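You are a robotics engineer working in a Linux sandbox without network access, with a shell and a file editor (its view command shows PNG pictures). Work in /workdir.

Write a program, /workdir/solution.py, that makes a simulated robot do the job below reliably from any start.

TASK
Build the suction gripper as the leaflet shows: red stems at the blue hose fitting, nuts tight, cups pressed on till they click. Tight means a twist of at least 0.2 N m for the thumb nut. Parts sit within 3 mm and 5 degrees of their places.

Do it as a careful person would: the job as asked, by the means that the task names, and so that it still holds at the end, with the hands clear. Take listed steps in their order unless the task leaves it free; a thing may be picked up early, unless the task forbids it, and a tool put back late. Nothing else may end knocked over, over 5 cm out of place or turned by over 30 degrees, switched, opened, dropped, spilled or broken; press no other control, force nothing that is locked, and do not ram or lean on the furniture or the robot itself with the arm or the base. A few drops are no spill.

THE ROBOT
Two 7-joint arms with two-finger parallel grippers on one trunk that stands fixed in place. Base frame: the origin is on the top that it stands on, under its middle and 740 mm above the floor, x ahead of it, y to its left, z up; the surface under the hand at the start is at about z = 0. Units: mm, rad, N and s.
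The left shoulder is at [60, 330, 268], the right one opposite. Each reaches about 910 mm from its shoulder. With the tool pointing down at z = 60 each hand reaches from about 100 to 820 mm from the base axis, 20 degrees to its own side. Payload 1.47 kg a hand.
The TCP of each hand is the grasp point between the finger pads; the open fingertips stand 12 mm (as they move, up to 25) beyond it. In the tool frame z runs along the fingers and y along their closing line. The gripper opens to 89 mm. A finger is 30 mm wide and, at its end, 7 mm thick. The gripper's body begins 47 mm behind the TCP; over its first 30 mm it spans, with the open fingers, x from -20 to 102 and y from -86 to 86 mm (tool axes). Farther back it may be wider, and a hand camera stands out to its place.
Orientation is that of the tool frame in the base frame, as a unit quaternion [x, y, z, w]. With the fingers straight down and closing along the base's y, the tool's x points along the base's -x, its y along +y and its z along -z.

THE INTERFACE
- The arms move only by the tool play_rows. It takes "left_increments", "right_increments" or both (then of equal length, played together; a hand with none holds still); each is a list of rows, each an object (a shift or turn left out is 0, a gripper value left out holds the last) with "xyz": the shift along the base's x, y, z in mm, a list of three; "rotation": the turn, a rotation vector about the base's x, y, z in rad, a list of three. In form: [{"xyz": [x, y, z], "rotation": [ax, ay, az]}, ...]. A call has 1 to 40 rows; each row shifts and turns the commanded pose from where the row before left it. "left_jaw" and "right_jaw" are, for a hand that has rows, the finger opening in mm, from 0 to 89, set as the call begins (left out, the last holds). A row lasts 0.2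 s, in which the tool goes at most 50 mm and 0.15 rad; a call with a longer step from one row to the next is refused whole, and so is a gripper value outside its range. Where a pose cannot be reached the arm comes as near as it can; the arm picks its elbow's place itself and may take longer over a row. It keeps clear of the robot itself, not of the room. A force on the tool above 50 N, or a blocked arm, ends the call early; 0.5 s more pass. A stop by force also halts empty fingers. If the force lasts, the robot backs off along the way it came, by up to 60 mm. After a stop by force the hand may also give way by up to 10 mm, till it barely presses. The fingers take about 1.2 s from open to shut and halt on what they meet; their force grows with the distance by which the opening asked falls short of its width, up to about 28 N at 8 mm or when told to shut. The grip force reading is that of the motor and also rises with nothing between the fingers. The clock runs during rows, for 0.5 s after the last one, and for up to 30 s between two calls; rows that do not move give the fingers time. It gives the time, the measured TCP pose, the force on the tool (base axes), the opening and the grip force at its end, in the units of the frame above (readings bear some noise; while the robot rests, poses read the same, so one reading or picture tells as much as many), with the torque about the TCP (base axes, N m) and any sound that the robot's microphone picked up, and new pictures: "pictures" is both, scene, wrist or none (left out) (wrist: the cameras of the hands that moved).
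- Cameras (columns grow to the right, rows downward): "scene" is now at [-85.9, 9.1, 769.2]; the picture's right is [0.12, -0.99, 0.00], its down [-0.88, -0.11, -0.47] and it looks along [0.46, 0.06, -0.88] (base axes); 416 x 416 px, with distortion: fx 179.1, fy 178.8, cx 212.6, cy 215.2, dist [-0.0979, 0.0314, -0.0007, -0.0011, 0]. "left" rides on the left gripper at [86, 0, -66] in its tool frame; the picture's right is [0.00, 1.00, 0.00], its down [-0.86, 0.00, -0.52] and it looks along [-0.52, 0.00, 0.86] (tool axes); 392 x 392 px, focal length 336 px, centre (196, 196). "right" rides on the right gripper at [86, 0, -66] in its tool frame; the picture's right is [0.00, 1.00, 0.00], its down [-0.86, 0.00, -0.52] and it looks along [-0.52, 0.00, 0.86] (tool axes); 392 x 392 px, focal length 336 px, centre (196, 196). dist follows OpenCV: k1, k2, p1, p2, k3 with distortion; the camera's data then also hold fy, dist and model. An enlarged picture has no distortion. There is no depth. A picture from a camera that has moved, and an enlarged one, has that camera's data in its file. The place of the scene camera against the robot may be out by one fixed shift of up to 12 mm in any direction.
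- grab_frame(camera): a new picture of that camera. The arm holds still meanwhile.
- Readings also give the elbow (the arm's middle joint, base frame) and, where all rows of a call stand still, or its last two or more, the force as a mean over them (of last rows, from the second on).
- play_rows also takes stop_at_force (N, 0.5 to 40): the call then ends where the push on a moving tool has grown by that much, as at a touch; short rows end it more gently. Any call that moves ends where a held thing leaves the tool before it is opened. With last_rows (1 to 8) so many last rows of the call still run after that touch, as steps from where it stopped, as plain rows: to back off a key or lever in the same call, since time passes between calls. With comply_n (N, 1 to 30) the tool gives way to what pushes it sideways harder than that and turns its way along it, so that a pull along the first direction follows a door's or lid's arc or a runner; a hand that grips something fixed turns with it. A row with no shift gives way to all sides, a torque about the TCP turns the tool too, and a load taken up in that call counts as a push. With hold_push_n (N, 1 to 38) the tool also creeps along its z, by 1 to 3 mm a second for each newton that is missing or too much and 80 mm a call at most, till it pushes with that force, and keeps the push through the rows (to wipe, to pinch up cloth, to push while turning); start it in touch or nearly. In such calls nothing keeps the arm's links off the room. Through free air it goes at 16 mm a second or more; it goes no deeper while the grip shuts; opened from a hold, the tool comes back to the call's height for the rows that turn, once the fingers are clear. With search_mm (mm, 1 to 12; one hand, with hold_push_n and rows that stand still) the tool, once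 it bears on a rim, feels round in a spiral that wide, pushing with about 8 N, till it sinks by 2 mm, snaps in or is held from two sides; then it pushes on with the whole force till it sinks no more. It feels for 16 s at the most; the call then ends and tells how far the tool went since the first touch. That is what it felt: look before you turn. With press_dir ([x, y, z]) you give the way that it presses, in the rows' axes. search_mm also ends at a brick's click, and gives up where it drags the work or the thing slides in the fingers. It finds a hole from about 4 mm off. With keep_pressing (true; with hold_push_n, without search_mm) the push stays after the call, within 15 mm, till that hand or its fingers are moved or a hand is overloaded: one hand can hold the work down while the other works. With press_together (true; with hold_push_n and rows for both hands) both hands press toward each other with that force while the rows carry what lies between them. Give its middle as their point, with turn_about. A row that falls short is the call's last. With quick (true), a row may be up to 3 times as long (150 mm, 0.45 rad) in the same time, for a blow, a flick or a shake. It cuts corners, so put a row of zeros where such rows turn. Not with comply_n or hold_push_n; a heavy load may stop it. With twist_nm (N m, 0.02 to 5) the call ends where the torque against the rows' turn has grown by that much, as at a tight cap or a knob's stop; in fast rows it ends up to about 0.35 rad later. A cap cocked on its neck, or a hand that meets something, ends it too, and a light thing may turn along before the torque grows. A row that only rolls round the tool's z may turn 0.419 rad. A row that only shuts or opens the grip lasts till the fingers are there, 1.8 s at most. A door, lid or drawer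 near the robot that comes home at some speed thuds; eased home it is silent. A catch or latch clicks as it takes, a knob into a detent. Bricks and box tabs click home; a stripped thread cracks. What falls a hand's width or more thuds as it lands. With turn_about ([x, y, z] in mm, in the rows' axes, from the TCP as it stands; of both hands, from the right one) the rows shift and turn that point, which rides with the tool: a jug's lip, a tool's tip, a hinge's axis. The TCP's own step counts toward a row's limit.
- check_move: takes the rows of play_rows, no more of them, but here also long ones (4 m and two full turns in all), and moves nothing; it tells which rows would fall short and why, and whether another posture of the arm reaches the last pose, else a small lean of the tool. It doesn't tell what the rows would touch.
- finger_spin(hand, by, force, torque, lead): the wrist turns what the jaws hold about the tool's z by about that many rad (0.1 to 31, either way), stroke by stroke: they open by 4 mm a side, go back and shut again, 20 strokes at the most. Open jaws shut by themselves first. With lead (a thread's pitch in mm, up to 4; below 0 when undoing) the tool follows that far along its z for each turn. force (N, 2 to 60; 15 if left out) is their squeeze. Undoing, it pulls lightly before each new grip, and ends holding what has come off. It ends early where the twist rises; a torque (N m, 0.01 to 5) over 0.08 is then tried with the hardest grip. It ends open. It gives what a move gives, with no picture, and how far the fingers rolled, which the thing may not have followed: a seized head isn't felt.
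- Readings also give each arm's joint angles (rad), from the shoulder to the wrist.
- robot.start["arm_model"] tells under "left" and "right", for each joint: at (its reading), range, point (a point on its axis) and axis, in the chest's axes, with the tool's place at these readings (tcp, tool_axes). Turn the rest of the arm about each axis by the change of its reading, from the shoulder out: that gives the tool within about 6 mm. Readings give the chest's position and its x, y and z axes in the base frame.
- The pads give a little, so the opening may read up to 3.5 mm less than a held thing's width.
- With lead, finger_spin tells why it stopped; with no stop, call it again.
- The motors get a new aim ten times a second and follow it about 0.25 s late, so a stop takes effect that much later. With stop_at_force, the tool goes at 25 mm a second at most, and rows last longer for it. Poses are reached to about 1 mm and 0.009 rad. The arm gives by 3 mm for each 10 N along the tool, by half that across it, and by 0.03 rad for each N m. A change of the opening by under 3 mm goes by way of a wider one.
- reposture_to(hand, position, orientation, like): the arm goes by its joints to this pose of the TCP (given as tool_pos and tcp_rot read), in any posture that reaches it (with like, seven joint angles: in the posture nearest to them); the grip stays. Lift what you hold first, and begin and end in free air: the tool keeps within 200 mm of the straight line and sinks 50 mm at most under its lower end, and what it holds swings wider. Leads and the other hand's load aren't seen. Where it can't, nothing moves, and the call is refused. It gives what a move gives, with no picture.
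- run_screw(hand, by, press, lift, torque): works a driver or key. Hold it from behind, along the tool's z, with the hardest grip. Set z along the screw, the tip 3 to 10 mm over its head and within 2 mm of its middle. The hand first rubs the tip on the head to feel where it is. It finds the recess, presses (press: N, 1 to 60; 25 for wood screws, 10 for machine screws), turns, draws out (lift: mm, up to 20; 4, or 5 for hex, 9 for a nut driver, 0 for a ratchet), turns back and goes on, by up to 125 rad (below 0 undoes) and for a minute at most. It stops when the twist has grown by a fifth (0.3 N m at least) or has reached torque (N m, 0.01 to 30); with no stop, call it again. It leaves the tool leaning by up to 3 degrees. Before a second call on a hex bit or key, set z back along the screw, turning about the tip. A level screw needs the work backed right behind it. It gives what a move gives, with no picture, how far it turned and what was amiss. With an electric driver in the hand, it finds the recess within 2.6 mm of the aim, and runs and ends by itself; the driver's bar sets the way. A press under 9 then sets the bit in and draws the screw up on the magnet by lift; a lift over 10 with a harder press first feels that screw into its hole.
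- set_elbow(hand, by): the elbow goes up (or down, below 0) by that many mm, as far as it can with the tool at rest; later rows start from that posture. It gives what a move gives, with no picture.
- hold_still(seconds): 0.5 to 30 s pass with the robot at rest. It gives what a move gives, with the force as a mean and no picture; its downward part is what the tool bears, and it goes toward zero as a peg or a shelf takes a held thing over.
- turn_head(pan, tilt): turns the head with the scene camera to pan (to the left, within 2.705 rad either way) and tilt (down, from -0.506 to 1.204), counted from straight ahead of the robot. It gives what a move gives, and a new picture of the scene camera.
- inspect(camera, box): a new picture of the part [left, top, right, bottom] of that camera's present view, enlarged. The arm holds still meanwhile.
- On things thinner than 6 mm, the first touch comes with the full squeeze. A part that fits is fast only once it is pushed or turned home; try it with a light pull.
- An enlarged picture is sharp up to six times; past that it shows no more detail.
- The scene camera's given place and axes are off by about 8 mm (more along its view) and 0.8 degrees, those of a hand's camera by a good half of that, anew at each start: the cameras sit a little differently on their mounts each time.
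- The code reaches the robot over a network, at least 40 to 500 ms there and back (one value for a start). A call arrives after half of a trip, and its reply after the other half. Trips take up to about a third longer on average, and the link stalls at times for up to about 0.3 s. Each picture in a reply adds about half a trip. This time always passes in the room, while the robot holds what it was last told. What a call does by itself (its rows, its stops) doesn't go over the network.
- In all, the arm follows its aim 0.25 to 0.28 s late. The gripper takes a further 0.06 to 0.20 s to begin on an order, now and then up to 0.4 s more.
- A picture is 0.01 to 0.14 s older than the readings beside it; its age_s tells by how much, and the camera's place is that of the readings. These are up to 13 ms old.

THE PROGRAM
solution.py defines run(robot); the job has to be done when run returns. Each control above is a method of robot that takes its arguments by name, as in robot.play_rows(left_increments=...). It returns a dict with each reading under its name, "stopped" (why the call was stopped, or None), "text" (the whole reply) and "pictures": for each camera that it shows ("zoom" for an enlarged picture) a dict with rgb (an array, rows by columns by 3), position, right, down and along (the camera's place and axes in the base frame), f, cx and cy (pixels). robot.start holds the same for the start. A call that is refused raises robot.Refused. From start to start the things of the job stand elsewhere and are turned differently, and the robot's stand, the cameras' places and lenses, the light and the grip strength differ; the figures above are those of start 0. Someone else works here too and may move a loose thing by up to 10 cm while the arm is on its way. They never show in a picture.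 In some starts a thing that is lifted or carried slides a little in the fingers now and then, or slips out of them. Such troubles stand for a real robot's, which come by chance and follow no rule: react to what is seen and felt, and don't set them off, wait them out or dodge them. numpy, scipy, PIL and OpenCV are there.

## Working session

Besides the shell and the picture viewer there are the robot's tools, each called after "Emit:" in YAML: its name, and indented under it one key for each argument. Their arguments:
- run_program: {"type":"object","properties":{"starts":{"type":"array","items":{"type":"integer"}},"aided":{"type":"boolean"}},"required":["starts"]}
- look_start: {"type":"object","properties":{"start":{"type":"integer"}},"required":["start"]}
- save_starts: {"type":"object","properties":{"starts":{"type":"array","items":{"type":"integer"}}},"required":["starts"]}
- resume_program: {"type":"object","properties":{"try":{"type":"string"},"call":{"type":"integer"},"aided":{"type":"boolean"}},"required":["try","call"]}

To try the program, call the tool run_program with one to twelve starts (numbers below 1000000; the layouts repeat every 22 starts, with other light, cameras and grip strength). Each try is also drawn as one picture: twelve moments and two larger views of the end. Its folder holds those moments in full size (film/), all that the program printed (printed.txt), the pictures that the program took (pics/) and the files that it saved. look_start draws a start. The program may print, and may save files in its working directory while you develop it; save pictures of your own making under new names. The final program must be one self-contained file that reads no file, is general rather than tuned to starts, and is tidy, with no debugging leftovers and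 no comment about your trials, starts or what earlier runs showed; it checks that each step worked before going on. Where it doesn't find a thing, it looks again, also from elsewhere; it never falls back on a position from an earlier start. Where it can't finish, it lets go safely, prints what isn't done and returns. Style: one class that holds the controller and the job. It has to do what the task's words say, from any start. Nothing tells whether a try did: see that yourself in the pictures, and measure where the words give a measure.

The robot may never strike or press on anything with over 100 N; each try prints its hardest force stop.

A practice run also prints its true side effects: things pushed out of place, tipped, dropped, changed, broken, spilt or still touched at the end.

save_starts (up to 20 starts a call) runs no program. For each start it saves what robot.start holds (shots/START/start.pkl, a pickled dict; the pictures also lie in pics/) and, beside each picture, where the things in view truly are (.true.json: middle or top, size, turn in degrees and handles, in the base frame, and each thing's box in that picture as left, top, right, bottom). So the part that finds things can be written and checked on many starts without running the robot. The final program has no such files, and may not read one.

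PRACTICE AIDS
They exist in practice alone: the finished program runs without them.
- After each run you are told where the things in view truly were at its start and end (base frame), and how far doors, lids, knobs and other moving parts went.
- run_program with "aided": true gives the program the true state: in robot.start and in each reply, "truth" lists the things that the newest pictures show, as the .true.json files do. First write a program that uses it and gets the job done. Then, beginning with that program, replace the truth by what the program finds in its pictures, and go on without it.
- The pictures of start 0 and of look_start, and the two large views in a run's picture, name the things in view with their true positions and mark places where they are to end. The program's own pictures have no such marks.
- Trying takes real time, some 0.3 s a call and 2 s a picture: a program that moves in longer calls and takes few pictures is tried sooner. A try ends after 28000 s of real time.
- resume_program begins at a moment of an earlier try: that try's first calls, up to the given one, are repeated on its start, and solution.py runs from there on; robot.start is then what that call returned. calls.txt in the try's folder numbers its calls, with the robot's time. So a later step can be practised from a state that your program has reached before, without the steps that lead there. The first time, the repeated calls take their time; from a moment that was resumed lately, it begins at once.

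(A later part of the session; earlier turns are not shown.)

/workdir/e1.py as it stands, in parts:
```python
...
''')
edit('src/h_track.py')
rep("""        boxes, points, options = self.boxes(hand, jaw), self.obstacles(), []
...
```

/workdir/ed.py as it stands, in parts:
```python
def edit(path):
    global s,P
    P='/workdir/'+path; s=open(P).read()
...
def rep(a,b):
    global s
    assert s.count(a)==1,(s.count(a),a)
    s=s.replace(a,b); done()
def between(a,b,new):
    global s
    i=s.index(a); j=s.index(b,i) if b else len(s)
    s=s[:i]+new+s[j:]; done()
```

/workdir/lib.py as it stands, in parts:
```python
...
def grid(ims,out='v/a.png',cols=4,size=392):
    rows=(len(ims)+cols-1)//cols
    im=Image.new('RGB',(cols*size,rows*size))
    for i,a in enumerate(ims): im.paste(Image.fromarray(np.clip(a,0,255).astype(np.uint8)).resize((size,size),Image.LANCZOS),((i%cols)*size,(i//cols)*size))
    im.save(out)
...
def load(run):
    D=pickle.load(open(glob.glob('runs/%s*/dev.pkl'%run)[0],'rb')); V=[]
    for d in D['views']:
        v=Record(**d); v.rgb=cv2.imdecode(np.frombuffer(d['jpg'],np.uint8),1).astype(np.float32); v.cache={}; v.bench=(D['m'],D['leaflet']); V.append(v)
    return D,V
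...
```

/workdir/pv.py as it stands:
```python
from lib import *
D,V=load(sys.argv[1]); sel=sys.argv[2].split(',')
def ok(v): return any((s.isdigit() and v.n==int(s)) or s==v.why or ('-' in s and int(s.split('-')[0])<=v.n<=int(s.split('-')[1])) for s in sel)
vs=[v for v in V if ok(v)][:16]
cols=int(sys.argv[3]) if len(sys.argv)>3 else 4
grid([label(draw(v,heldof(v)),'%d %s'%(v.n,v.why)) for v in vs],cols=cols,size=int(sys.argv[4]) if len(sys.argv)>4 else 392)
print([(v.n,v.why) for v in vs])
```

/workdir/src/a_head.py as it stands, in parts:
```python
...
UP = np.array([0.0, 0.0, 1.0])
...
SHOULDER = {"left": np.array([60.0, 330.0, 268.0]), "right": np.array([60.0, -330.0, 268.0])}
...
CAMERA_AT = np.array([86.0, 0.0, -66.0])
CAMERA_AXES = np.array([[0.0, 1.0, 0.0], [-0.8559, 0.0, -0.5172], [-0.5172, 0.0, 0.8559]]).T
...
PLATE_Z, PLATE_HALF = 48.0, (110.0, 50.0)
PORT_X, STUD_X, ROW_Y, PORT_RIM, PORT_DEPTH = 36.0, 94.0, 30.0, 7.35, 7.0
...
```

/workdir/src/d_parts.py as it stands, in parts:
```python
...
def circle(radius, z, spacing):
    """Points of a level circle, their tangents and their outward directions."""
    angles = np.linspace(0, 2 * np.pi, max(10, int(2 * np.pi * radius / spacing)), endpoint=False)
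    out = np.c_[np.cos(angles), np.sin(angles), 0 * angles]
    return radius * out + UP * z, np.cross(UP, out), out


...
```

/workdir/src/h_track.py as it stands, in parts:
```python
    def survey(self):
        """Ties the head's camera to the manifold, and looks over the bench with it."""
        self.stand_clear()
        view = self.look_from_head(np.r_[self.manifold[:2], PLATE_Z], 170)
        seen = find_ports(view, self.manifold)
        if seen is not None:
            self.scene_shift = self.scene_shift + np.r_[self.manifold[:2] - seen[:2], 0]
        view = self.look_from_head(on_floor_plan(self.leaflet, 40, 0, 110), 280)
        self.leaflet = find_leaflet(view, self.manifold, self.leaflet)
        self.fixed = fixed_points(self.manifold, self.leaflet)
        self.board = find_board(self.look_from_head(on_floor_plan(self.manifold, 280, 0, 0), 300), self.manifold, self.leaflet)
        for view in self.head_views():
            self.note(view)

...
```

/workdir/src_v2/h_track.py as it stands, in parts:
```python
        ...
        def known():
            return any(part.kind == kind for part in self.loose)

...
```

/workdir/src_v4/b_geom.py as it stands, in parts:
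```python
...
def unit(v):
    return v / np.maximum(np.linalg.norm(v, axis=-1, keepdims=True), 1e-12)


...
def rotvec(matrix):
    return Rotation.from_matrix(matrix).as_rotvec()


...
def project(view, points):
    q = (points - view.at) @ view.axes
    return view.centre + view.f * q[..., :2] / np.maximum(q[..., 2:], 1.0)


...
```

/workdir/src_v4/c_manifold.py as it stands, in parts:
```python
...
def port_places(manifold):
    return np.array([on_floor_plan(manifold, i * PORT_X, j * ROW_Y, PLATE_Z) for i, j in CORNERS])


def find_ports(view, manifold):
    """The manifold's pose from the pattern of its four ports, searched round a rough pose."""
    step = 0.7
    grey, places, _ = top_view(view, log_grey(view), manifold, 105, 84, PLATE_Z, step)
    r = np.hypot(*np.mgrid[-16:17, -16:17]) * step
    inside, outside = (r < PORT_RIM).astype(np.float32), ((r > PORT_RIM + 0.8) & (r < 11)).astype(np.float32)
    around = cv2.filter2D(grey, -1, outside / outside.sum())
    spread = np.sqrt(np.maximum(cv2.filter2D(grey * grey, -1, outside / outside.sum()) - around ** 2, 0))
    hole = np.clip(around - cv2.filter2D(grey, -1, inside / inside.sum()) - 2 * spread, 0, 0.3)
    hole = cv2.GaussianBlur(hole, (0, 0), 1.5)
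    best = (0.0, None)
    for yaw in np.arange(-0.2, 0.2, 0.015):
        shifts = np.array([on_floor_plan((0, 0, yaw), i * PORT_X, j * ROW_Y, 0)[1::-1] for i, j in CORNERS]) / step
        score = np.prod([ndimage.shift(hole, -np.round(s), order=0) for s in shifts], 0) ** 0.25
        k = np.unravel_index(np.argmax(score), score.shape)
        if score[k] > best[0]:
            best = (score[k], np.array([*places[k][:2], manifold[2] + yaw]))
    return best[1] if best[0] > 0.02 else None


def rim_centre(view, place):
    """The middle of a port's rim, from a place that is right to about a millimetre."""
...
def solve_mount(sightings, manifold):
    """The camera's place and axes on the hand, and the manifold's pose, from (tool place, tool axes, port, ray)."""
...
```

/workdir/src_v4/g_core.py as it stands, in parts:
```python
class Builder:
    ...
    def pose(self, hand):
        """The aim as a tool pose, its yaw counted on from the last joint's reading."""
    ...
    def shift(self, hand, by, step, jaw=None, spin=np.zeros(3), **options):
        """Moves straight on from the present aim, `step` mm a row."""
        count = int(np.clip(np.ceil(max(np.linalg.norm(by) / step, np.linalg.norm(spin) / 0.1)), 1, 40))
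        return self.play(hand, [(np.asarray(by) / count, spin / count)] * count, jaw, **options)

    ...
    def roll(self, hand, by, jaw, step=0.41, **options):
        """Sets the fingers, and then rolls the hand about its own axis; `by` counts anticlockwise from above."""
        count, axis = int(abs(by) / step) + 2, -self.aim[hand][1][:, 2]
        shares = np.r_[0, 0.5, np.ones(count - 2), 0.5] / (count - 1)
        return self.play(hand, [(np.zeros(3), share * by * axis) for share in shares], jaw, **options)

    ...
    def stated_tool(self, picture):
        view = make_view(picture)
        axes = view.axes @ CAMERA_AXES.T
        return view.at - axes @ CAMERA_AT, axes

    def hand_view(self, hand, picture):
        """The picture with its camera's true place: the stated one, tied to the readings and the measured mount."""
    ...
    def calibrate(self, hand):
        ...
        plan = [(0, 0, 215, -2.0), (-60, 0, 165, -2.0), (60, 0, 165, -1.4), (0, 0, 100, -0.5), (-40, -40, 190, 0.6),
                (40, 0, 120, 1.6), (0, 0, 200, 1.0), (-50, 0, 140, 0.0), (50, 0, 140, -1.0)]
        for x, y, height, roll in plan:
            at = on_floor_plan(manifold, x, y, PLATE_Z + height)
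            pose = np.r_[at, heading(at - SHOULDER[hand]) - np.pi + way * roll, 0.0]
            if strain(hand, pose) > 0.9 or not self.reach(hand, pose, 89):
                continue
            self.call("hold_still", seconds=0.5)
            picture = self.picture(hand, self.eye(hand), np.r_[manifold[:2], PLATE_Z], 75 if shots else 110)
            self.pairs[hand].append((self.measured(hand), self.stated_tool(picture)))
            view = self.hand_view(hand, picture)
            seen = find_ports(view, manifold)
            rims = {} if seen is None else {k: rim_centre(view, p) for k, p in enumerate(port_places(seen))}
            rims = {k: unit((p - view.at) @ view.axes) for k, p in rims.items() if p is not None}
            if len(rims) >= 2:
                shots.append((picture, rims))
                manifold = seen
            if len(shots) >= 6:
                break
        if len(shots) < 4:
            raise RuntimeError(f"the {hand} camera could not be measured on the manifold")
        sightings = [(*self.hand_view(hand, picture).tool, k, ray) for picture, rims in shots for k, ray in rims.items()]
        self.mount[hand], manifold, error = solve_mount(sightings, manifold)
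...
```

View /workdir/v/a.png

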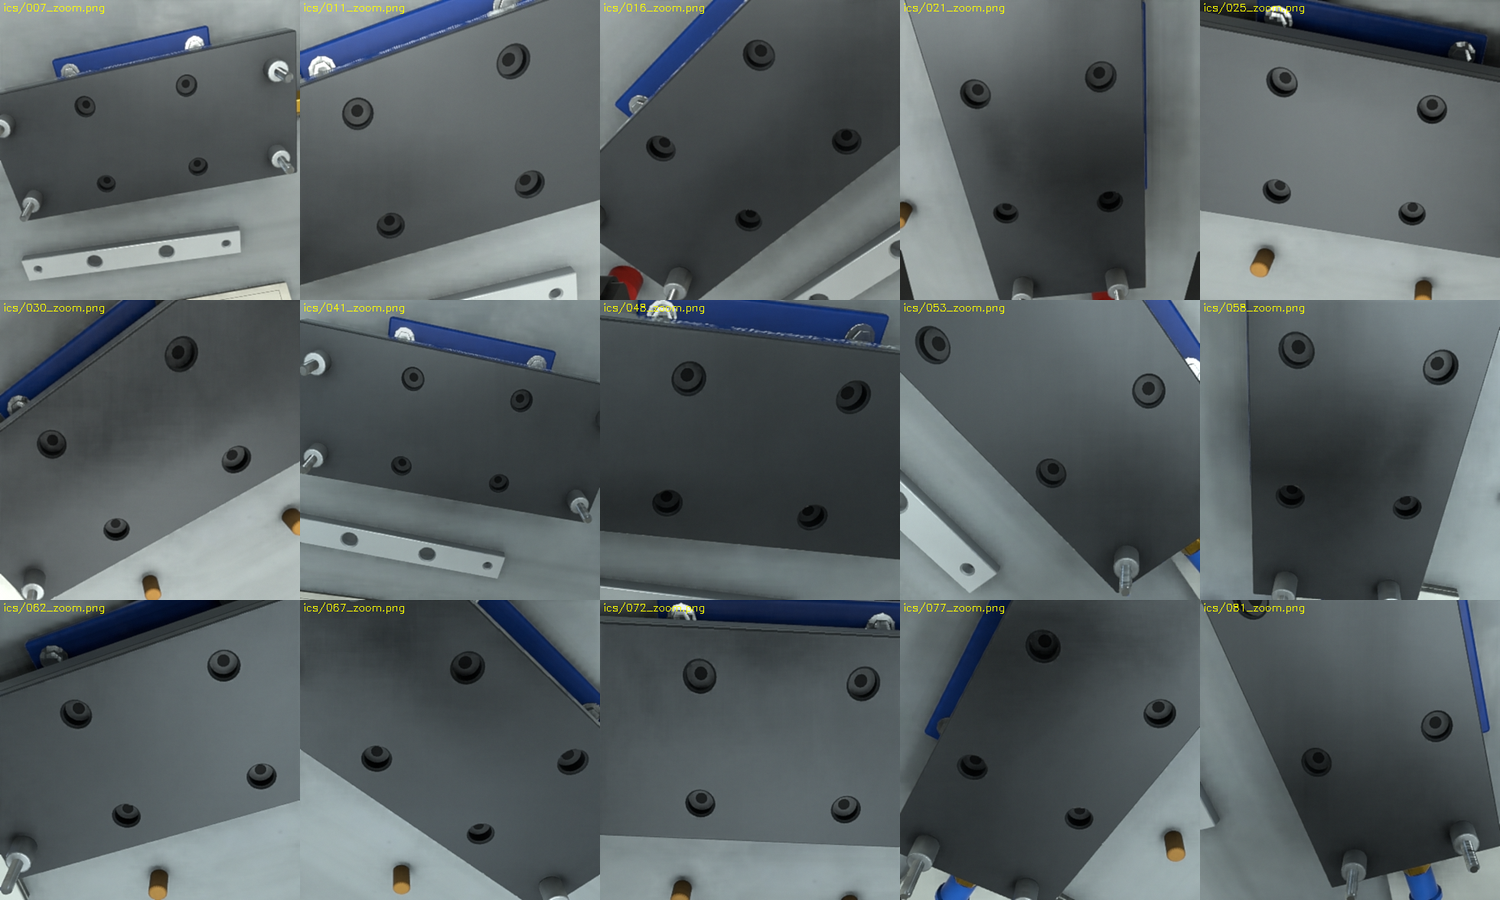

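```bash
cd /workdir && cat runs/023_start13/pics/048_zoom.json; cat > t_cal.py <<'E'
from lib import *
run=sys.argv[1]
D=pickle.load(open('runs/%s/dev.pkl'%run,'rb'))
fs=sorted(glob.glob('runs/%s/pics/*zoom*.png'%run))
H=[j for j in D['joints'] if j[1]=='hold_still']
b=Builder.__new__(Builder); b.pairs={'left':[],'right':[]}; b.mount={h:(CAMERA_AT,CAMERA_AXES) for h in SHOULDER}; b.width=lambda h:89
b.manifold=m=D['m']; b.leaflet=D['leaflet']
ims=[]
for f,j in zip(fs,H):
    p=json.load(open(f[:-3]+'json')); p['rgb']=np.array(Image.open(f).convert('RGB'))
    st=b.stated_tool(p); k=int(np.linalg.norm(st[0]-j[3][0])<np.linalg.norm(st[0]-j[2][0])); hand=['left','right'][k]
    b.pairs[hand].append(((np.array(j[2+k][0]),Rotation.from_quat(j[2+k][3]).as_matrix()),st))
    view=b.hand_view(hand,p); seen=find_ports(view,m)
    rims=None if seen is None else [rim_centre(view,q) for q in port_places(seen)]
    print(f[-12:],hand,seen,rims and [None if r is None else (r-q)[:2] for r,q in zip(rims,port_places(seen))])
    im=view.rgb.copy()
    for q in port_places(m if seen is None else seen):
        for u,v in project(view,q+circle(PORT_RIM,0,2)[0]): cv2.circle(im,(int(u),int(v)),1,(0,255,0),-1)
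    ims.append(im)
grid(ims[6:],cols=5,size=300)
E
python t_cal.py 023_start13
```

```text
{"position": [212.5, -75.4, 277.6], "right": [-0.1141, 0.9934, 0.0009], "down": [0.8497, 0.0972, 0.5184], "along": [0.5148, 0.0599, -0.8552], "f": 672.9, "cx": 32.0, "cy": 302.0, "age_s": 0.021}007_zoom.png right [304.72 -10.6    1.56] [array([ 0.69, -0.54]), array([-0.82, -0.62]), array([0.49, 1.35]), array([-0.94,  1.32])]
011_zoom.png right [304.72 -12.     1.56] [array([ 0.56, -1.41]), array([-1.3, -1.4]), array([0.59, 0.74]), array([-1.32,  0.77])]
016_zoom.png right [303.32  -9.89   1.58] [array([ 1.37, -0.27]), array([-0.5 , -0.94]), array([0.2 , 2.24]), array([-1.46,  1.22])]
021_zoom.png right [301.92 -11.29   1.58] [array([ 1.53, -0.46]), array([-0.47, -1.38]), None, array([-1.86,  1.84])]
025_zoom.png right [300.52 -11.29   1.58] [array([ 1.99, -0.52]), array([ 0.28, -1.4 ]), array([0.81, 1.53]), array([-0.92,  0.61])]
030_zoom.png right [299.83  -7.79   1.58] [array([ 2.49, -0.86]), array([ 0.1, -1.5]), array([1.29, 2.07]), array([-1.  ,  0.77])]
041_zoom.png left [299.83  -4.99   1.56] [array([-0.77,  0.93]), array([0.82, 1.73]), array([-0.12, -0.97]), array([ 1.39, -0.45])]
048_zoom.png left [300.54  -2.89   1.56] [None, array([1.53, 2.7 ]), None, array([ 2.12, -0.49])]
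053_zoom.png left None None
058_zoom.png left [297.02 -10.58   1.56] [None, array([1.47, 3.41]), None, None]
062_zoom.png left [298.42 -13.38   1.56] [None, None, None, None]
067_zoom.png left [304.71 -16.2    1.56] [None, None, None, None]
072_zoom.png left [302.61 -14.79   1.56] [None, None, None, array([ 1.28, -0.85])]
077_zoom.png left [297.02 -10.58   1.56] [None, array([1.53, 2.02]), None, None]
081_zoom.png left None None
```

```bash
cd /workdir && cat > e2.py <<'E'
exec(open('ed.py').read())
edit('src/c_manifold.py')
rep('''    """The manifold's pose from the pattern of its four ports, searched round a rough pose."""''',
    '''    """(score, pose) of the manifold from the pattern of its four ports, searched round a rough pose."""''')
rep("""        score = np.prod([ndimage.shift(hole, -np.round(s), order=0) for s in shifts], 0) ** 0.25
""","""        score = np.prod([np.roll(np.pad(hole, 0), -s, (0, 1)) for s in np.round(shifts).astype(int)], 0)[70:-70, 70:-70] ** 0.25
""".replace("np.pad(hole, 0)","hole"))
rep("np.array([*places[k][:2], manifold[2] + yaw]))","np.array([*places[70:, 70:][k][:2], manifold[2] + yaw]))")
rep("""    return best[1] if best[0] > 0.02 else None
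""","""    return best if best[0] > 0.02 else (0.0, None)


def sight_ports(view, manifold):
    \"\"\"The manifold's pose and the rays to its ports, in the axes of a camera whose height is only roughly known.\"\"\"
    views = [Record(**{**vars(view), "at": view.at + UP * rise}) for rise in range(-24, 25, 4)]
    (_, seen), view = max(((find_ports(view, manifold), view) for view in views), key=lambda found: found[0][0])
    rims = {} if seen is None else {k: rim_centre(view, place) for k, place in enumerate(port_places(seen))}
    return seen, {k: unit((place - view.at) @ view.axes) for k, place in rims.items() if place is not None}
""")
s=s  # keep order: rim_centre is looked up at call time
rep("manifold, 105, 84, PLATE_Z, step)","manifold, 105, 91, PLATE_Z, step)")
edit('src/g_core.py')
rep("""            view = self.hand_view(hand, picture)
            seen = find_ports(view, manifold)
            rims = {} if seen is None else {k: rim_centre(view, p) for k, p in enumerate(port_places(seen))}
            rims = {k: unit((p - view.at) @ view.axes) for k, p in rims.items() if p is not None}
""","""            seen, rims = sight_ports(self.hand_view(hand, picture), manifold)
""")
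rep("75 if shots else 110","85 if shots else 115")
edit('src/h_track.py')
rep("seen = find_ports(view, self.manifold)","seen = find_ports(view, self.manifold)[1]")
edit('t_cal.py')
between("    view=b.hand_view","grid(",'''    t=time.time(); view=b.hand_view(hand,p); seen,rims=sight_ports(view,m)
    print(f[-12:],hand,seen,len(rims),round(time.time()-t,1))
    S[hand].append((p,rims))
for hand in S:
    mount,mm,err=solve_mount([(*b.hand_view(hand,p).tool,k,r) for p,rims in S[hand] for k,r in rims.items()],m)
    print(hand,mount[0]-CAMERA_AT,rotvec(mount[1]@CAMERA_AXES.T)*57.3,mm,err)
#''')
rep("ims=[]","S={'left':[],'right':[]}")
E
python e2.py; python t_cal.py 023_start13; for r in 023_start3 023_start14 023_start15 022_start5 022_start12 022_start16; do python t_cal.py $r | tail -2; done
```

```text
007_zoom.png right [306.12 -10.6    1.56] 4 0.5
011_zoom.png right [307.52 -11.3    1.56] 4 0.5
016_zoom.png right [305.42 -13.4    1.56] 4 0.5
021_zoom.png right [301.21 -15.49   1.56] 4 0.5
025_zoom.png right [296.32 -10.58   1.56] 4 0.5
030_zoom.png right [297.03  -7.08   1.56] 4 0.5
041_zoom.png left [297.03  -5.68   1.58] 4 0.5
048_zoom.png left [297.73  -4.98   1.58] 4 0.5
053_zoom.png left None 0 0.4
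058_zoom.png left [297.72 -13.38   1.56] 4 0.4
062_zoom.png left [302.61 -15.49   1.58] 4 0.4
067_zoom.png left [306.82 -11.3    1.58] 4 0.4
072_zoom.png left [306.12 -14.1    1.58] 4 0.4
077_zoom.png left [299.11 -14.79   1.56] 4 0.4
081_zoom.png left None 0 0.4
left [-4.04 -3.11  8.37] [0.31 0.15 0.23] [301.91  -9.84   1.57] 0.11310721793191963
right [ 4.65 -0.42 -7.32] [ 0.05  0.04 -0.35] [301.92  -9.95   1.57] 0.11447487352631679
left [5.29 1.72 4.02] [-0.17 -0.32 -0.25] [277.33 133.02   0.79] 0.10684028911943184
right [ 1.38 -1.17 -6.38] [-0.44 -0.28 -0.2 ] [277.18 133.01   0.79] 0.08298305948043087
left [-0.23 -2.23  2.  ] [0.05 0.03 0.3 ] [301.84 190.18   1.57] 0.0742246503662957
right [ 9.35 -1.65 -0.34] [-0.04 -0.26  0.15] [301.93 190.14   1.57] 0.07197889569394476
left [ 2.58 -1.43  6.47] [ 0.18  0.88 -0.  ] [301.93 190.2    1.57] 0.10899104109141004
right [-1.97 -1.58 -1.73] [0.32 0.14 0.32] [301.85 190.16   1.57] 0.045248662799917586
left [-4.1  -0.13  4.76] [-0.61  0.64  0.06] [251.97 140.12   1.57] 0.06401853058864124
right [-0.15 -3.11  4.1 ] [ 0.32  0.02 -0.52] [251.99 140.08   1.57] 0.07717398985957959
left [ 5.39 -2.96 -8.75] [ 0.34 -0.07  0.3 ] [302.    89.9    1.57] 0.06928729107116478
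right [3.92 5.17 2.23] [-0.12  0.03 -0.37] [301.96  89.97   1.57] 0.11093779875871916
left [-2.44 -1.32 -6.03] [-0.18 -0.02 -0.31] [251.93 140.15   1.57] 0.07708118633356974
right [-1.1   2.13 -3.06] [-0.15  0.35 -0.66] [252.02 139.98   1.57] 0.08470963472192207
```

```bash
cd /workdir && sed -n '/install 9 /,$p' runs/023_start15/log.txt | cut -c1-260 | head -50; echo; sed -n '/install 8 /,/install 10 /p' runs/023_start14/log.txt | cut -c1-230
```

```text
 420  665.6  install 9 bar [331.9 190.2  67. ] T0 s0.00 real 531
 429  679.3   examine -> True left bar [337.4 490.6   3.5] T0 s0.69 true-err [ 0.4 -0.4 -1.5] T0
 435  692.4   examine -> True left cup [342.9 399.5  21. ] T0 s0.93 true-err [-0.1 -0.5 -2. ] T0
 444  705.4    check_held -> at [-0.64  0.05 22.83] axis [-0.  0. -1.] true-err [-0.6  0.  -1. ] T0
 444  705.4   take -> True direct False left pose [342.93 399.51  43.71   4.19   0.  ] jaw 49 cost 3.4 w 33.0
 444  705.4   set_down left
 454  718.4    check_held -> at [-0.58  0.12 22.72] axis [-0.  0. -1.] true-err [-0.4 -0.7 -1. ] T0
 459  727.5   set_down -> cup [422.3  10.5  13. ] T0 s0.00 pitch -0.00
 467  742.3   examine -> True left bar [337.6 490.9   4.3] T0 s0.75 true-err [-0.4 -0.1 -0.7] T0
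 476  758.6    check_held -> at [ 0.71  0.03 21.9 ] axis [ 0.12 -0.   -0.99] true-err [-0.4  1.1  5.8] T0
 476  758.6   take -> True direct True left pose [337.58 490.92  26.47   4.76   0.  ] jaw 41 cost 0.9 w 26.0
 481  766.7    check_held -> at [ 0.71  0.01 21.89] axis [ 0.12 -0.   -0.99] true-err [0.2 1.2 5.8] T7
 484  771.7   bring -> True [ 0.12 -0.18 54.24]
 485  778.0      > play_rows {'stop_at_force': 4} | stopped in row 27 (left hand): force | F [-0.1, -1.0, -1.7] M [-0.01, 0.0, 0.01] w 26.0 z 106.5
 486  779.5      > play_rows {'stop_at_force': 6} | stopped in row 3 (left hand): force | F [-0.4, 1.0, 1.0] M [-0.22, 0.05, -0.1] w 26.0 z 105.8
 486  779.5   put_in -> False [ 1.03 -0.01 17.12]
 491  786.3    check_held -> at [ 0.72  0.01 21.9 ] axis [ 0.12 -0.   -0.99] true-err [-0.2  0.5  5.3] T7
 494  791.1   bring -> True [ 0.12  0.53 54.64]
 495  797.6      > play_rows {'stop_at_force': 4} | stopped in row 28 (left hand): force | F [-0.5, -1.0, -1.0] M [-0.14, 0.01, -0.04] w 26.0 z 106.0
 496  799.2      > play_rows {'stop_at_force': 6} | stopped in row 4 (left hand): force | F [-0.2, 1.1, 0.0] M [-0.21, -0.01, 0.04] w 26.0 z 105.2
 497  803.6      > play_rows {'hold_push_n': 8, 'search_mm': 3} | the left tool went since the first touch: [-1.0, 2.0, -9.5] stopped in row 4 (left hand): it sank and bears again, or is held from two sides | F [0.7, -0.3, 0.8] M [0.03, 0.05, 0.07] w 26.0 z 95
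 497  803.6   put_in -> False [-0.7   1.19  6.5 ]
 502  811.2    check_held -> at [ 0.35 -0.08 24.61] axis [ 0.12 -0.   -0.99] true-err [27.6 -5.1 78.8] T180
 503  812.8      > play_rows {'stop_at_force': 5} | stopped in row 1 (left hand): the held thing left the tool | F [0.3, 1.2, 0.9] M [-0.01, -0.03, -0.01] w 0.0 z 156.2
 503  812.8   SLIPPED bar [332.6 189.9 131.8] T0 s0.00
 503  812.8  review 
 507  814.8   confirm -> 5 True true-err [ 0.9  0.2 -0.5] T0
 508  814.8   confirm -> 7 True true-err [-1.  -0.8 -0.5] T0
 509  814.8   confirm -> 8 True true-err [ 0.9 -0.9  0. ] T0
 509  814.8  track_down bar [332.6 189.9 131.8] T0 s0.00
 516  828.4   search ('bar', array([332.64, 189.92,  20.  ]), 9)
 536  883.1   search -> []
 536  883.1  track_down -> 
 536  883.1  install 9 bar [331.9 190.2  67. ] T0 s0.00 real 758
 536  883.1   search ('bar', None, None)
 702 1316.4   search -> []

 430  566.3  install 8 bar [271.8 190.2  67. ] T0 s0.00 real 513
 436  575.6   examine -> True left bar [403.8 387.4   4.3] T0 s0.80 true-err [-0.2  0.4 -0.7] T0
 442  587.6   examine -> True left cup [441.8 334.2  13. ] T0 s0.95 true-err [-0.2  0.2 -0. ] T0
 451  600.3    check_held -> at [-9.26 -0.05 22.89] axis [-0.01 -0.   -1.  ] true-err [-0.1 -0.5  0.4] T0
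 451  600.3   take -> True direct False left pose [450.53 336.49  35.74   3.4    0.  ] jaw 49 cost 3.8 w 32.3
 451  600.3   set_down left
 457  607.3    check_held -> at [-9.38 -0.07 23.05] axis [-0.01 -0.   -1.  ] true-err [-0.3  0.  -0.6] T1
 459  611.5      > play_rows {'stop_at_force': 2} | stopped in row 7 (left hand): force | F [-0.5, -0.4, 0.6] M [-0.02, -0.02, -0.01] w 32.3 z 35.8
 462  614.9   set_down -> cup [451.5  70.3  12.8] T0 s0.00 pitch -0.01
 475  631.8   examine -> True right bar [ 429.8 -115.4    4.6] T0 s0.79 true-err [-0.2  0.6 -0.4] T0
 484  644.0    check_held -> at [ 0.73 -0.   22.35] axis [-0.01 -0.   -1.  ] true-err [-0.5 -0.1 -0.4] T0
 484  644.0   take -> True direct True right pose [ 429.77 -115.4    26.47    1.85    0.  ] jaw 41 cost 0.9 w 26.1
 488  651.8    check_held -> at [ 0.8   0.16 22.3 ] axis [-0. -0. -1.] true-err [ 0.  -0.1 -0. ] T0
 491  655.2   bring -> True [-0.01  0.86 54.99]
 492  661.0      > play_rows {'stop_at_force': 4} | stopped in row 26 (right hand): force | F [0.4, -0.5, -0.6] M [0.0, 0.04, 0.0] w 26.1 z 110.0
 493  662.3      > play_rows {'stop_at_force': 6} | stopped in row 4 (right hand): force | F [0.7, -0.9, -0.5] M [-0.08, 0.02, -0.03] w 26.1 z 110.1
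 493  662.3   put_in -> False [ 0.95  1.07 20.79]
 498  668.1    check_held -> at [ 0.85  0.21 22.27] axis [-0. -0. -1.] true-err [ 0.2 -0.2  0.2] T0
 501  671.7   bring -> True [ 0.1   0.78 55.13]
 502  677.6      > play_rows {'stop_at_force': 4} | stopped in row 26 (right hand): force | F [-1.0, -0.6, -1.0] M [0.01, 0.0, 0.02] w 26.1 z 108.9
 504  682.6      > play_rows {'hold_push_n': 6} |  | F [-0.2, -1.2, 7.5] M [-0.33, 0.04, -0.04] w 26.1 z 89.6
 504  682.6   put_in -> True [-0.06  0.51  0.33]
 508  686.9   confirm -> 8 True true-err [-0.2 -0.8  0. ] T0
 508  686.9  install -> True
 508  686.9  install 9 bar [331.8 190.2  67. ] T0 s0.00 real 640
 516  700.3   examine -> True left bar [403.9 387.6   4.6] T0 s0.82 true-err [-0.1  0.6 -0.4] T0
 525  715.2    check_held -> at [ 0.66 -0.02 21.43] axis [ 0.  0. -1.] true-err [-0.3  0.5 -0.3] T0
 525  715.2   take -> True direct True left pose [403.88 387.58  26.47   1.76   0.  ] jaw 41 cost 0.8 w 25.8
 528  718.9    check_held -> at [ 0.66 -0.02 21.37] axis [ 0.  0. -1.] true-err [-0.7  0.7 -0.6] T0
 531  722.7   bring -> True [ 0.59 -0.33 53.43]
 532  725.2      > play_rows {'stop_at_force': 4} | stopped in row 10 (left hand): force | F [-0.6, 0.2, -1.9] M [0.0, 0.01, 0.01] w 25.8 z 132.6
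 533  729.3      > play_rows {'stop_at_force': 6} | stopped in row 17 (left hand): force | F [0.4, 2.2, -1.2] M [0.06, 0.0, -0.02] w 25.8 z 109.3
 534  730.6      > play_rows {'stop_at_force': 6} | stopped in row 3 (left hand): force | F [0.8, 0.4, -1.0] M [0.1, 0.0, -0.02] w 25.8 z 108.8
 534  730.6   put_in -> False [ 0.92 -0.1  20.43]
 538  735.3    check_held -> at [ 0.69 -0.02 21.32] axis [ 0.  0. -1.] true-err [ 0.6  0.2 -0.2] T0
 541  739.0   bring -> True [ 0.95  0.59 54.98]
 542  747.1      > play_rows {'stop_at_force': 4} | stopped in row 38 (left hand): force | F [-1.5, 0.1, -1.2] M [-0.03, 0.01, -0.01] w 25.8 z 89.3
 543  748.5      > play_rows {'hold_push_n': 6} |  | F [-1.6, 1.3, 4.4] M [-0.28, 0.09, -0.03] w 25.8 z 88.3
 543  748.5   put_in -> True [ 0.88  0.36 -0.02]
 547  752.6   confirm -> 9 True true-err [-0.2  0.2  0. ] T0
 547  752.6  install -> True
 547  752.6  review 
 554  757.0   confirm -> 8 True true-err [-0.2 -0.8  0. ] T0
 555  757.0   confirm -> 9 True true-err [-0.2  0.2  0. ] T0
 555  757.0  install 10 nut [271.9 284.2  81. ] T0 s0.00 real 703
```

```bash
cd /workdir && sed -n '/install 8 /,$p' runs/023_start3/log.txt | cut -c1-200 | head -60
```

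```text
 426  609.1  install 8 bar [256.1 154.2  67. ] T0 s0.00 real 543
 437  626.0   examine -> True right bar [ 191.5 -216.1    5.9] T0 s0.76 true-err [ 0.5 -0.1  0.9] T0
 446  639.1    check_held -> at [ 5.07  0.16 23.56] axis [-0.34  0.01 -0.94] true-err [1.2 0.4 0.5] T6
 446  639.1   take -> True direct False right pose [ 192.21 -215.73   30.26    3.64   -0.25] jaw 41 cost 10.5 w 26.1
 446  639.1   set_down right
 450  646.0      > play_rows {'stop_at_force': 2} | stopped in row 7 (right hand): force | F [0.5, 0.7, -0.6] M [-0.08, 0.09, 0.02] w 26.1 z 29.7
 453  649.7   set_down -> bar [ 191.8 -216.9    5.6] T6 s0.00 pitch -0.25
 459  658.6   examine -> True right bar [ 191.  -217.5    4.8] T0 s0.81 true-err [-0.  -0.5 -0.2] T0
 468  671.8    check_held -> at [ 4.33  0.25 24.05] axis [-0.34  0.   -0.94] true-err [-0.5 -0.3 -0.2] T6
 468  671.8   take -> True direct False right pose [ 191.82 -217.02   29.51    3.64   -0.25] jaw 41 cost 12.2 w 25.7
 468  671.8   set_down right
 472  678.1      > play_rows {'stop_at_force': 2} | stopped in row 6 (right hand): force | F [-0.1, -0.2, -1.2] M [0.0, 0.01, 0.01] w 25.7 z 32.0
 475  681.8   set_down -> bar [ 189.9 -218.6    7.6] T5 s0.00 pitch -0.26
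 481  691.4   examine -> True right bar [ 190.4 -218.3    5.8] T0 s0.76 true-err [ 0.4 -0.3  0.8] T0
 490  704.8    check_held -> at [ 1.99  0.12 24.61] axis [-0.26 -0.   -0.97] true-err [-2.5 -1.7  1.3] T5
 490  704.8   take -> True direct False right pose [ 191.2  -217.93   30.12    3.65   -0.25] jaw 41 cost 13.6 w 25.8
 490  704.8   set_down right
 494  711.3      > play_rows {'stop_at_force': 2} | stopped in row 7 (right hand): force | F [0.4, -0.3, -0.1] M [0.03, 0.01, -0.01] w 25.8 z 30.0
 497  715.1   set_down -> bar [ 188.7 -219.7    5.7] T0 s0.00 pitch -0.25
 503  724.2   examine -> True right bar [ 191.7 -218.6    6.3] T0 s0.76 true-err [0.7 0.4 1.3] T0
 512  737.8    check_held -> at [ 2.27  0.28 24.76] axis [-0.26  0.   -0.97] true-err [-0.8 -0.7  1.1] T6
 512  737.8   take -> True direct False right pose [ 192.34 -218.19   30.28    3.64   -0.25] jaw 41 cost 15.1 w 26.2
 512  737.8   set_down right
 516  744.3      > play_rows {'stop_at_force': 2} | stopped in row 6 (right hand): force | F [0.3, -1.1, 0.8] M [0.0, 0.02, 0.02] w 26.2 z 30.9
 519  748.0   set_down -> bar [ 189.9 -220.     6.3] T1 s0.00 pitch -0.24
 525  757.2   examine -> True right bar [ 191.4 -219.3    5.3] T0 s0.82 true-err [ 0.4 -0.3  0.3] T0
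 534  770.5    check_held -> at [ 4.42  0.2  23.38] axis [-0.34 -0.   -0.94] true-err [ 0.5 -0.4  0.4] T6
 534  770.5   take -> True direct False right pose [ 192.16 -218.85   29.61    3.64   -0.25] jaw 41 cost 16.6 w 25.8
 534  770.5   set_down right
 537  773.9      > play_rows {'stop_at_force': 4} | stopped in row 3 (right hand): force | F [-0.7, 2.8, -1.5] M [0.14, -0.05, -0.28] w 25.8 z 67.2
 538  775.1      > play_rows {'stop_at_force': 2} | stopped in row 3 (right hand): force | F [-0.6, 3.8, -1.1] M [0.12, 0.0, -0.32] w 25.8 z 67.0
 541  778.9   set_down -> bar [ 199.1 -215.    43.2] T6 s0.00 pitch -0.25
 544  784.7   examine -> False right bar [ 199.1 -215.    43.2] T6 s0.00 true-err [-7.9  2.  38.2] T0
 546  791.4    travel failed left [ 240.25 -162.8   187.21    4.17    0.  ] strain 0.22
 546  791.4    travel failed left [ 271.24 -218.79  187.21    3.12    0.  ] strain 0.33
 551  799.2    travel failed left [ 258.59 -178.94  187.21    3.79    0.  ] strain 0.16
 551  799.2    travel failed left [ 271.18 -226.26  187.21    3.01    0.  ] strain 0.38
 551  799.2    travel failed left [ 301.59 -179.13  249.26    3.53    0.  ] strain 0.00
 551  799.2    travel failed left [ 308.35 -231.22  249.26    3.01    0.  ] strain 0.34
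 551  799.2    travel failed left [ 343.19 -161.98  323.73    3.53    0.  ] strain 0.24
 551  799.2    travel failed left [ 324.13 -128.83  323.73    3.79    0.  ] strain 0.00
 551  799.2    travel failed left [ 258.46 -256.84  187.21    2.49    0.  ] strain 0.75
 551  799.2    travel failed left [ 353.02 -198.94  323.73    3.27    0.  ] strain 0.68
 559  814.7   examine -> True left bar [ 207.8 -217.1    5.6] T0 s0.82 true-err [ 0.8 -0.1  0.6] T0
 573  840.1    check_held -> at [ 5.54  0.   23.7 ] axis [-0.25  0.01 -0.97] true-err [0.2 0.9 0.3] T0
 573  840.1   take -> True direct False left pose [ 208.63 -216.82   29.99    3.53   -0.25] jaw 41 cost 17.6 w 26.0
 573  840.1   set_down left
 577  846.7      > play_rows {'stop_at_force': 2} | stopped in row 7 (left hand): force | F [0.4, 0.8, 0.2] M [0.08, -0.14, 0.05] w 26.0 z 29.9
 580  850.4   set_down -> bar [ 207.3 -218.6    5.6] T0 s0.00 pitch -0.25
 580  850.4    travel failed left [ 271.24 -217.12  187.78    3.16    0.  ] strain 0.32
 580  850.4    travel failed left [ 261.95 -185.32  187.78    3.69    0.  ] strain 0.18
 580  850.4    travel failed left [ 263.4  -249.3   187.78    2.64    0.  ] strain 0.63
 580  850.4    travel failed left [ 238.   -162.44  187.78    4.21    0.  ] strain 0.24
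 580  850.4    travel failed left [ 308.73 -216.27  249.83    3.16    0.  ] strain 0.17
 580  850.4    travel failed left [ 293.99 -165.84  249.83    3.69    0.  ] strain 0.00
 580  850.4    travel failed left [ 256.01 -129.55  249.83    4.21    0.  ] strain 0.16
 583  854.9    travel failed left [ 258.3  -179.67  187.21    3.8     0.  ] strain 0.17
 583  854.9    travel failed left [ 271.28 -226.89  187.21    3.02    0.  ] strain 0.38
 583  854.9    travel failed left [ 301.3  -179.51  249.26    3.54    0.  ] strain 0.00
 583  854.9    travel failed left [ 308.49 -231.55  249.26    3.02    0.  ] strain 0.34
```

```bash
cd /workdir && python pv.py 023_start3 430-446,534,544,559 4 392; grep -n -A22 "survey" runs/023_start3/log.txt | head -24 | cut -c1-160
```

```text
[(434, 'examine'), (437, 'examine'), (440, 'take'), (446, 'check_held'), (534, 'check_held'), (544, 'examine'), (559, 'examine')]
4:  79   82.3  survey -> leaflet [475.15  38.02  -0.9 ] board (array([471.64, 343.03,   5.  ]), 45, 0.89)
5-        cup [535.7 193.8  13. ] T0 s0.90
6-        cup [459.4 153.2  13. ] T0 s0.89
7-        nut [167.4  61.9   9. ] T0 s0.79
8-        nut [157.2 -34.8   9. ] T0 s0.81
9-        red stem [193.4  18.1  33.5] T0 s0.73
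10-        filter [381.9 457.5   9. ] T0 s0.88
11-        filter [313.5 341.2   9. ] T0 s0.84
12-        nut [ 89.3 187.5   9. ] T0 s0.76
13-        cup [560.7 435.8  13. ] T0 s0.91
14-        cup [521.6 314.4  13. ] T0 s0.90
15-        filter [360.4 200.7  57. ] T0 s0.76
16-        nut [  17.9 -134.9    9. ] T0 s0.85
17-        grey stem [ 139.1 -163.5   24.5] T0 s0.84
18-        bar [ 188.7 -217.     5. ] T0 s0.84
19-        grey stem [ 110.6 -119.7   24.5] T0 s0.84
20-        red stem [ 94.1 -31.6  33.5] T0 s0.63
21-  79   82.3  install 0 filter [281.5 179.7  50. ] T0 s0.00 real 86
22-  83  107.6   examine -> False left filter [360.4 200.7  57. ] T0 s0.76 true-err [-30.6 -13.3  48. ] T0
23-  89  124.6   examine -> True left filter [391.  213.9   9. ] T0 s0.89 true-err [-0.  -0.1  0. ] T0
24-  98  143.0    check_held -> at [-8.61 -0.02 24.19] axis [-0.25  0.   -0.97] true-err [-0.2  0.6 -0. ] T0
25-  98  143.0   take -> True direct False left pose [404.46 213.9   29.89   3.14  -0.25] jaw 27 cost 4.1 w 11.5
26-  98  143.0   set_down left
```

View /workdir/v/a.png

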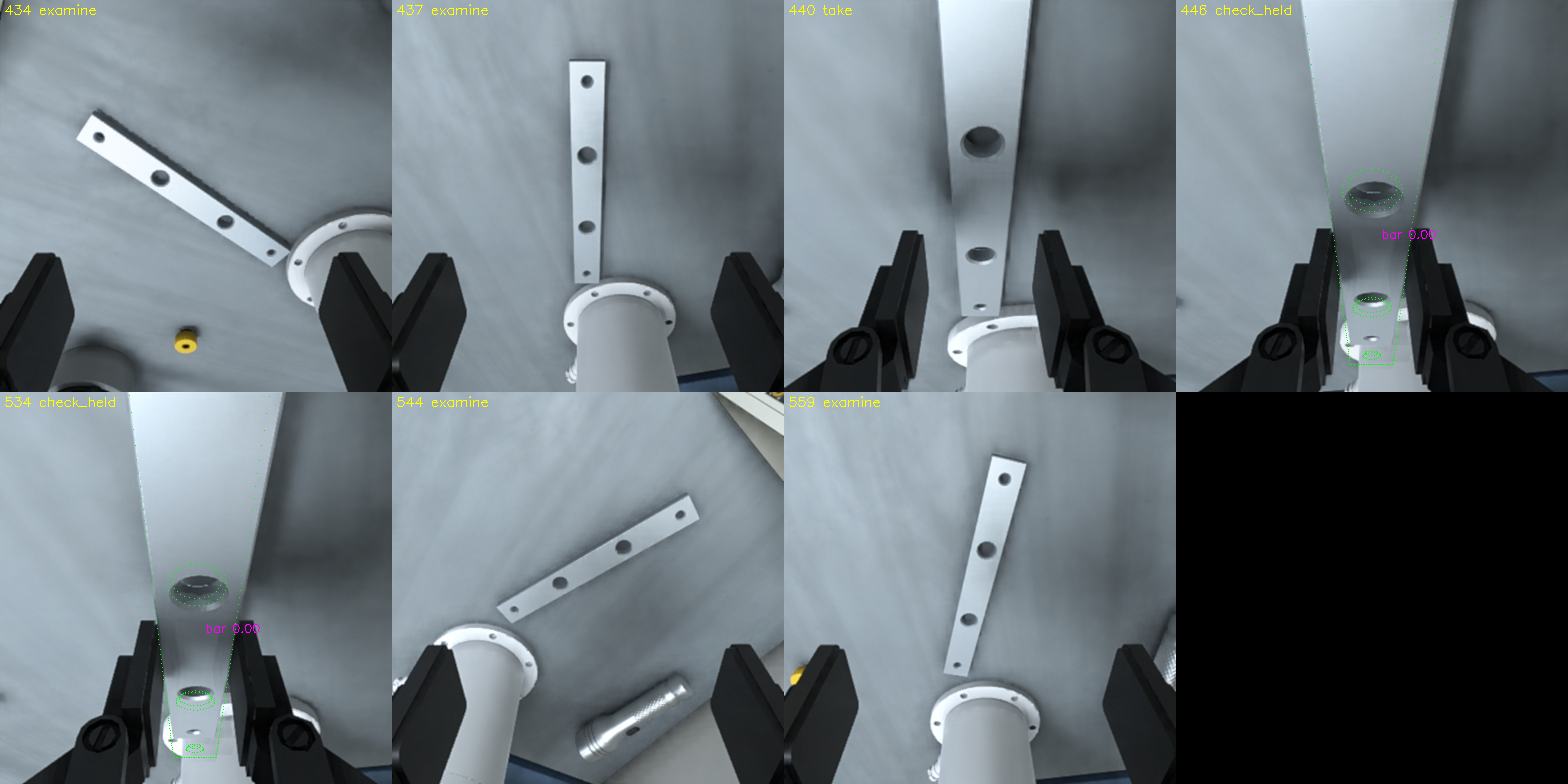

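```bash
cd /workdir && sed -n '526,541p' runs/023_start3/calls.txt; python - <<'E'
from lib import *
D=pickle.load(open('runs/023_start3/dev.pkl','rb'))
for j in D['joints']:
    if 526<=j[0]<=541 or 438<=j[0]<=450: print(j[0],j[1],j[3][0],j[3][1],j[3][2],(Rotation.from_quat(j[3][3]).as_matrix()[:,2]).round(3))
E
cat > solution.py <<'E'
def run(robot):
    print(robot.start['text'][-900:])
    robot.grab_frame(camera='scene')
    robot.inspect(camera='scene',box=[220,200,380,360])
    robot.grab_frame(camera='right')
E
```

```text
526 761.0 s check_move
527 763.1 s play_rows
528 763.3 s grab_frame
529 765.0 s play_rows
530 766.3 s play_rows
531 767.9 s play_rows
532 769.0 s play_rows
533 770.5 s play_rows
534 770.7 s grab_frame
535 771.0 s check_move
536 772.2 s play_rows
537 773.9 s play_rows
538 775.1 s play_rows
539 776.5 s play_rows
540 777.6 s play_rows
541 778.9 s play_rows
439 play_rows [198.6, -211.0, 61.3] [-19.4, -386.9, 548.3] [0.623, -0.499, 0.054, 3.011, 0.087, 0.883, 0.103] [-0.22 -0.12 -0.97]
441 play_rows [194.9, -216.3, 38.6] [0.4, -369.2, 557.1] [0.62, -0.422, 0.054, 3.049, 0.091, 0.766, 0.093] [-0.22 -0.12 -0.97]
442 play_rows [192.0, -214.9, 29.6] [10.3, -361.3, 560.8] [0.63, -0.377, 0.059, 3.058, 0.103, 0.712, 0.096] [-0.22 -0.12 -0.97]
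443 play_rows [192.2, -215.0, 29.8] [6.6, -367.2, 559.5] [0.63, -0.387, 0.063, 3.065, 0.101, 0.707, 0.101] [-0.21 -0.12 -0.97]
444 play_rows [193.4, -214.2, 35.1] [2.3, -368.3, 559.0] [0.63, -0.41, 0.065, 3.058, 0.099, 0.737, 0.103] [-0.21 -0.12 -0.97]
445 play_rows [198.9, -211.1, 67.6] [-23.2, -390.6, 549.1] [0.646, -0.534, 0.026, 3.009, 0.068, 0.909, 0.117] [-0.21 -0.12 -0.97]
448 play_rows [202.7, -210.4, 79.6] [-28.5, -396.3, 544.9] [0.637, -0.564, 0.023, 2.985, 0.061, 0.965, 0.113] [-0.22 -0.12 -0.97]
449 play_rows [192.0, -217.4, 37.4] [2.0, -372.7, 558.0] [0.644, -0.428, 0.028, 3.06, 0.079, 0.763, 0.105] [-0.22 -0.12 -0.97]
450 play_rows [192.5, -216.3, 29.7] [12.7, -366.5, 561.1] [0.648, -0.382, 0.03, 3.061, 0.082, 0.712, 0.103] [-0.22 -0.12 -0.97]
527 play_rows [196.9, -217.9, 60.5] [-31.7, -377.9, 547.7] [0.564, -0.524, 0.106, 3.028, 0.113, 0.892, 0.066] [-0.22 -0.12 -0.97]
529 play_rows [195.4, -216.3, 38.3] [-5.1, -367.8, 555.8] [0.572, -0.428, 0.113, 3.054, 0.129, 0.759, 0.063] [-0.21 -0.12 -0.97]
530 play_rows [193.4, -219.0, 29.0] [3.8, -358.4, 558.1] [0.571, -0.389, 0.113, 3.068, 0.133, 0.71, 0.058] [-0.22 -0.12 -0.97]
531 play_rows [193.3, -218.9, 29.0] [3.8, -358.4, 558.1] [0.571, -0.391, 0.113, 3.068, 0.133, 0.71, 0.058] [-0.22 -0.12 -0.97]
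532 play_rows [193.8, -219.3, 35.4] [-3.9, -365.8, 554.8] [0.569, -0.426, 0.112, 3.065, 0.129, 0.749, 0.058] [-0.22 -0.12 -0.97]
533 play_rows [200.6, -213.7, 66.2] [-32.5, -382.9, 548.5] [0.562, -0.538, 0.106, 3.016, 0.122, 0.904, 0.068] [-0.21 -0.11 -0.97]
536 play_rows [203.1, -212.3, 79.7] [-38.1, -388.1, 539.8] [0.579, -0.569, 0.082, 2.988, 0.098, 0.97, 0.077] [-0.22 -0.12 -0.97]
537 play_rows [200.8, -213.6, 67.2] [-32.3, -383.9, 547.3] [0.579, -0.538, 0.082, 3.012, 0.106, 0.909, 0.077] [-0.22 -0.11 -0.97]
538 play_rows [200.3, -214.2, 67.0] [-29.4, -383.0, 543.3] [0.578, -0.539, 0.084, 3.014, 0.106, 0.911, 0.08] [-0.22 -0.11 -0.97]
539 play_rows [200.0, -215.2, 66.8] [-28.7, -381.9, 548.7] [0.579, -0.536, 0.087, 3.012, 0.099, 0.913, 0.079] [-0.21 -0.12 -0.97]
540 play_rows [201.9, -213.9, 78.2] [-35.6, -389.7, 543.8] [0.576, -0.571, 0.086, 2.993, 0.096, 0.967, 0.079] [-0.22 -0.12 -0.97]
541 play_rows [205.7, -211.4, 127.1] [-65.6, -405.0, 524.3] [0.571, -0.695, 0.079, 2.902, 0.086, 1.18, 0.082] [-0.21 -0.12 -0.97]
```

Emit:
resume_program:
  try: "023_start3"
  call: 538
  aided: true

```text
start 3: the program ran to its end; ended at 776 s after 3 calls; force stops 0; side effects: clamp bar is still touched; picture: runs/024_start3/film.png
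truly, at the start (base frame, mm): long stem middle [95.0, -31.0, 34.0], turned -34.0 degrees; dust filter middle [705.0, 305.0, 9.0], turned 88.0 degrees; long stem middle [195.0, 18.0, 34.0], turned 33.0 degrees; dust filter middle [381.0, 454.0, 9.0], turned 126.0 degrees; short stem middle [141.0, -163.0, 25.0], turned -66.0 degrees; dust filter middle [391.0, 214.0, 9.0], turned 0.0 degrees; short stem middle [113.0, -119.0, 25.0], turned 0.0 degrees; clamp bar middle [488.0, 163.0, 5.0], turned -149.0 degrees; clamp bar middle [191.0, -216.0, 5.0], turned 29.0 degrees; thumb nut middle [168.0, 62.0, 9.0], turned -81.0 degrees; suction cup middle [559.0, 433.0, 13.0], turned -172.0 degrees; thumb nut middle [89.0, 184.0, 9.0], turned -173.0 degrees; suction cup middle [527.0, 191.0, 23.0], turned 174.0 degrees; thumb nut middle [159.0, -34.0, 9.0], turned 113.0 degrees; suction cup middle [513.0, 309.0, 23.0], turned 76.0 degrees; thumb nut middle [20.0, -134.0, 9.0], turned -134.0 degrees
truly, at the end (base frame, mm): long stem middle [325.0, 137.0, 82.0], turned 12.0 degrees; dust filter middle [273.0, 86.0, 50.0], turned 39.0 degrees; long stem middle [281.0, 180.0, 82.0], turned 33.0 degrees; dust filter middle [231.0, 128.0, 50.0], turned 47.0 degrees; short stem middle [274.0, 86.0, 73.0], turned -65.0 degrees; short stem middle [231.0, 128.0, 73.0], turned 30.0 degrees; clamp bar middle [488.0, 163.0, 5.0], turned -149.0 degrees; clamp bar middle [199.0, -215.0, 43.0], turned 27.0 degrees; thumb nut middle [168.0, 62.0, 9.0], turned -81.0 degrees; suction cup middle [559.0, 433.0, 13.0], turned -172.0 degrees; thumb nut middle [89.0, 184.0, 9.0], turned -173.0 degrees; suction cup middle [527.0, 191.0, 23.0], turned 174.0 degrees; thumb nut middle [159.0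, -34.0, 9.0], turned 113.0 degrees; suction cup middle [513.0, 309.0, 23.0], turned 76.0 degrees; thumb nut middle [20.0, -134.0, 9.0], turned -134.0 degrees; suction cup middle [452.0, 150.0, 23.0], turned -78.0 degrees
.963, 0.001, -0.002]
left_wrist_force: [0.8, -0.3, 0.8]
left_moment: [0.03, -0.01, -0.01]
left_grip_width: 88.9
left_grip_force: 0.1
left_joint angles: [-0.368, -0.621, -0.168, 2.321, -0.101, 1.436, 2.107]
left_elbow: [-62.4, 293.0, 539.3]
right_tool_pos: [200.3, -214.3, 67.0]
right_tcp_rot: [0.963, 0.24, -0.119, 0.028]
right_wrist_force: [-0.4, 3.4, -1.1]
right_moment: [0.13, 0.05, -0.33]
right_grip_width: 25.8
right_grip_force: 19.4
right_joint angles: [0.578, -0.539, 0.084, 3.014, 0.106, 0.911, 0.08]
right_elbow: [-32.8, -383.2, 547.1]
right joints allow a turn about the tool's z of: [3.316, -4.014]
chest position: [0.1, 0.2, 268.1]
chest axes: [[1.0, 0.0, 0.0], [0.0, 1.0, 0.0], [0.0, 0.0, 1.0]]
head pan, tilt: [0.113, 1.098]
stopped in row 3 (right hand): the force on the tool changed by as much as was asked; the commanded pose now lies on the row's line, as far along as the tool got
```

```bash
cd /workdir && python - <<'E'
from lib import *
fs=sorted(glob.glob('runs/024_start3/pics/*.png'))[-3:]
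print(fs)
grid([np.array(Image.open(f).convert('RGB')) for f in fs],cols=3,size=520)
E
```

```text
['runs/024_start3/pics/592_scene.png', 'runs/024_start3/pics/593_zoom.png', 'runs/024_start3/pics/594_right.png']
```

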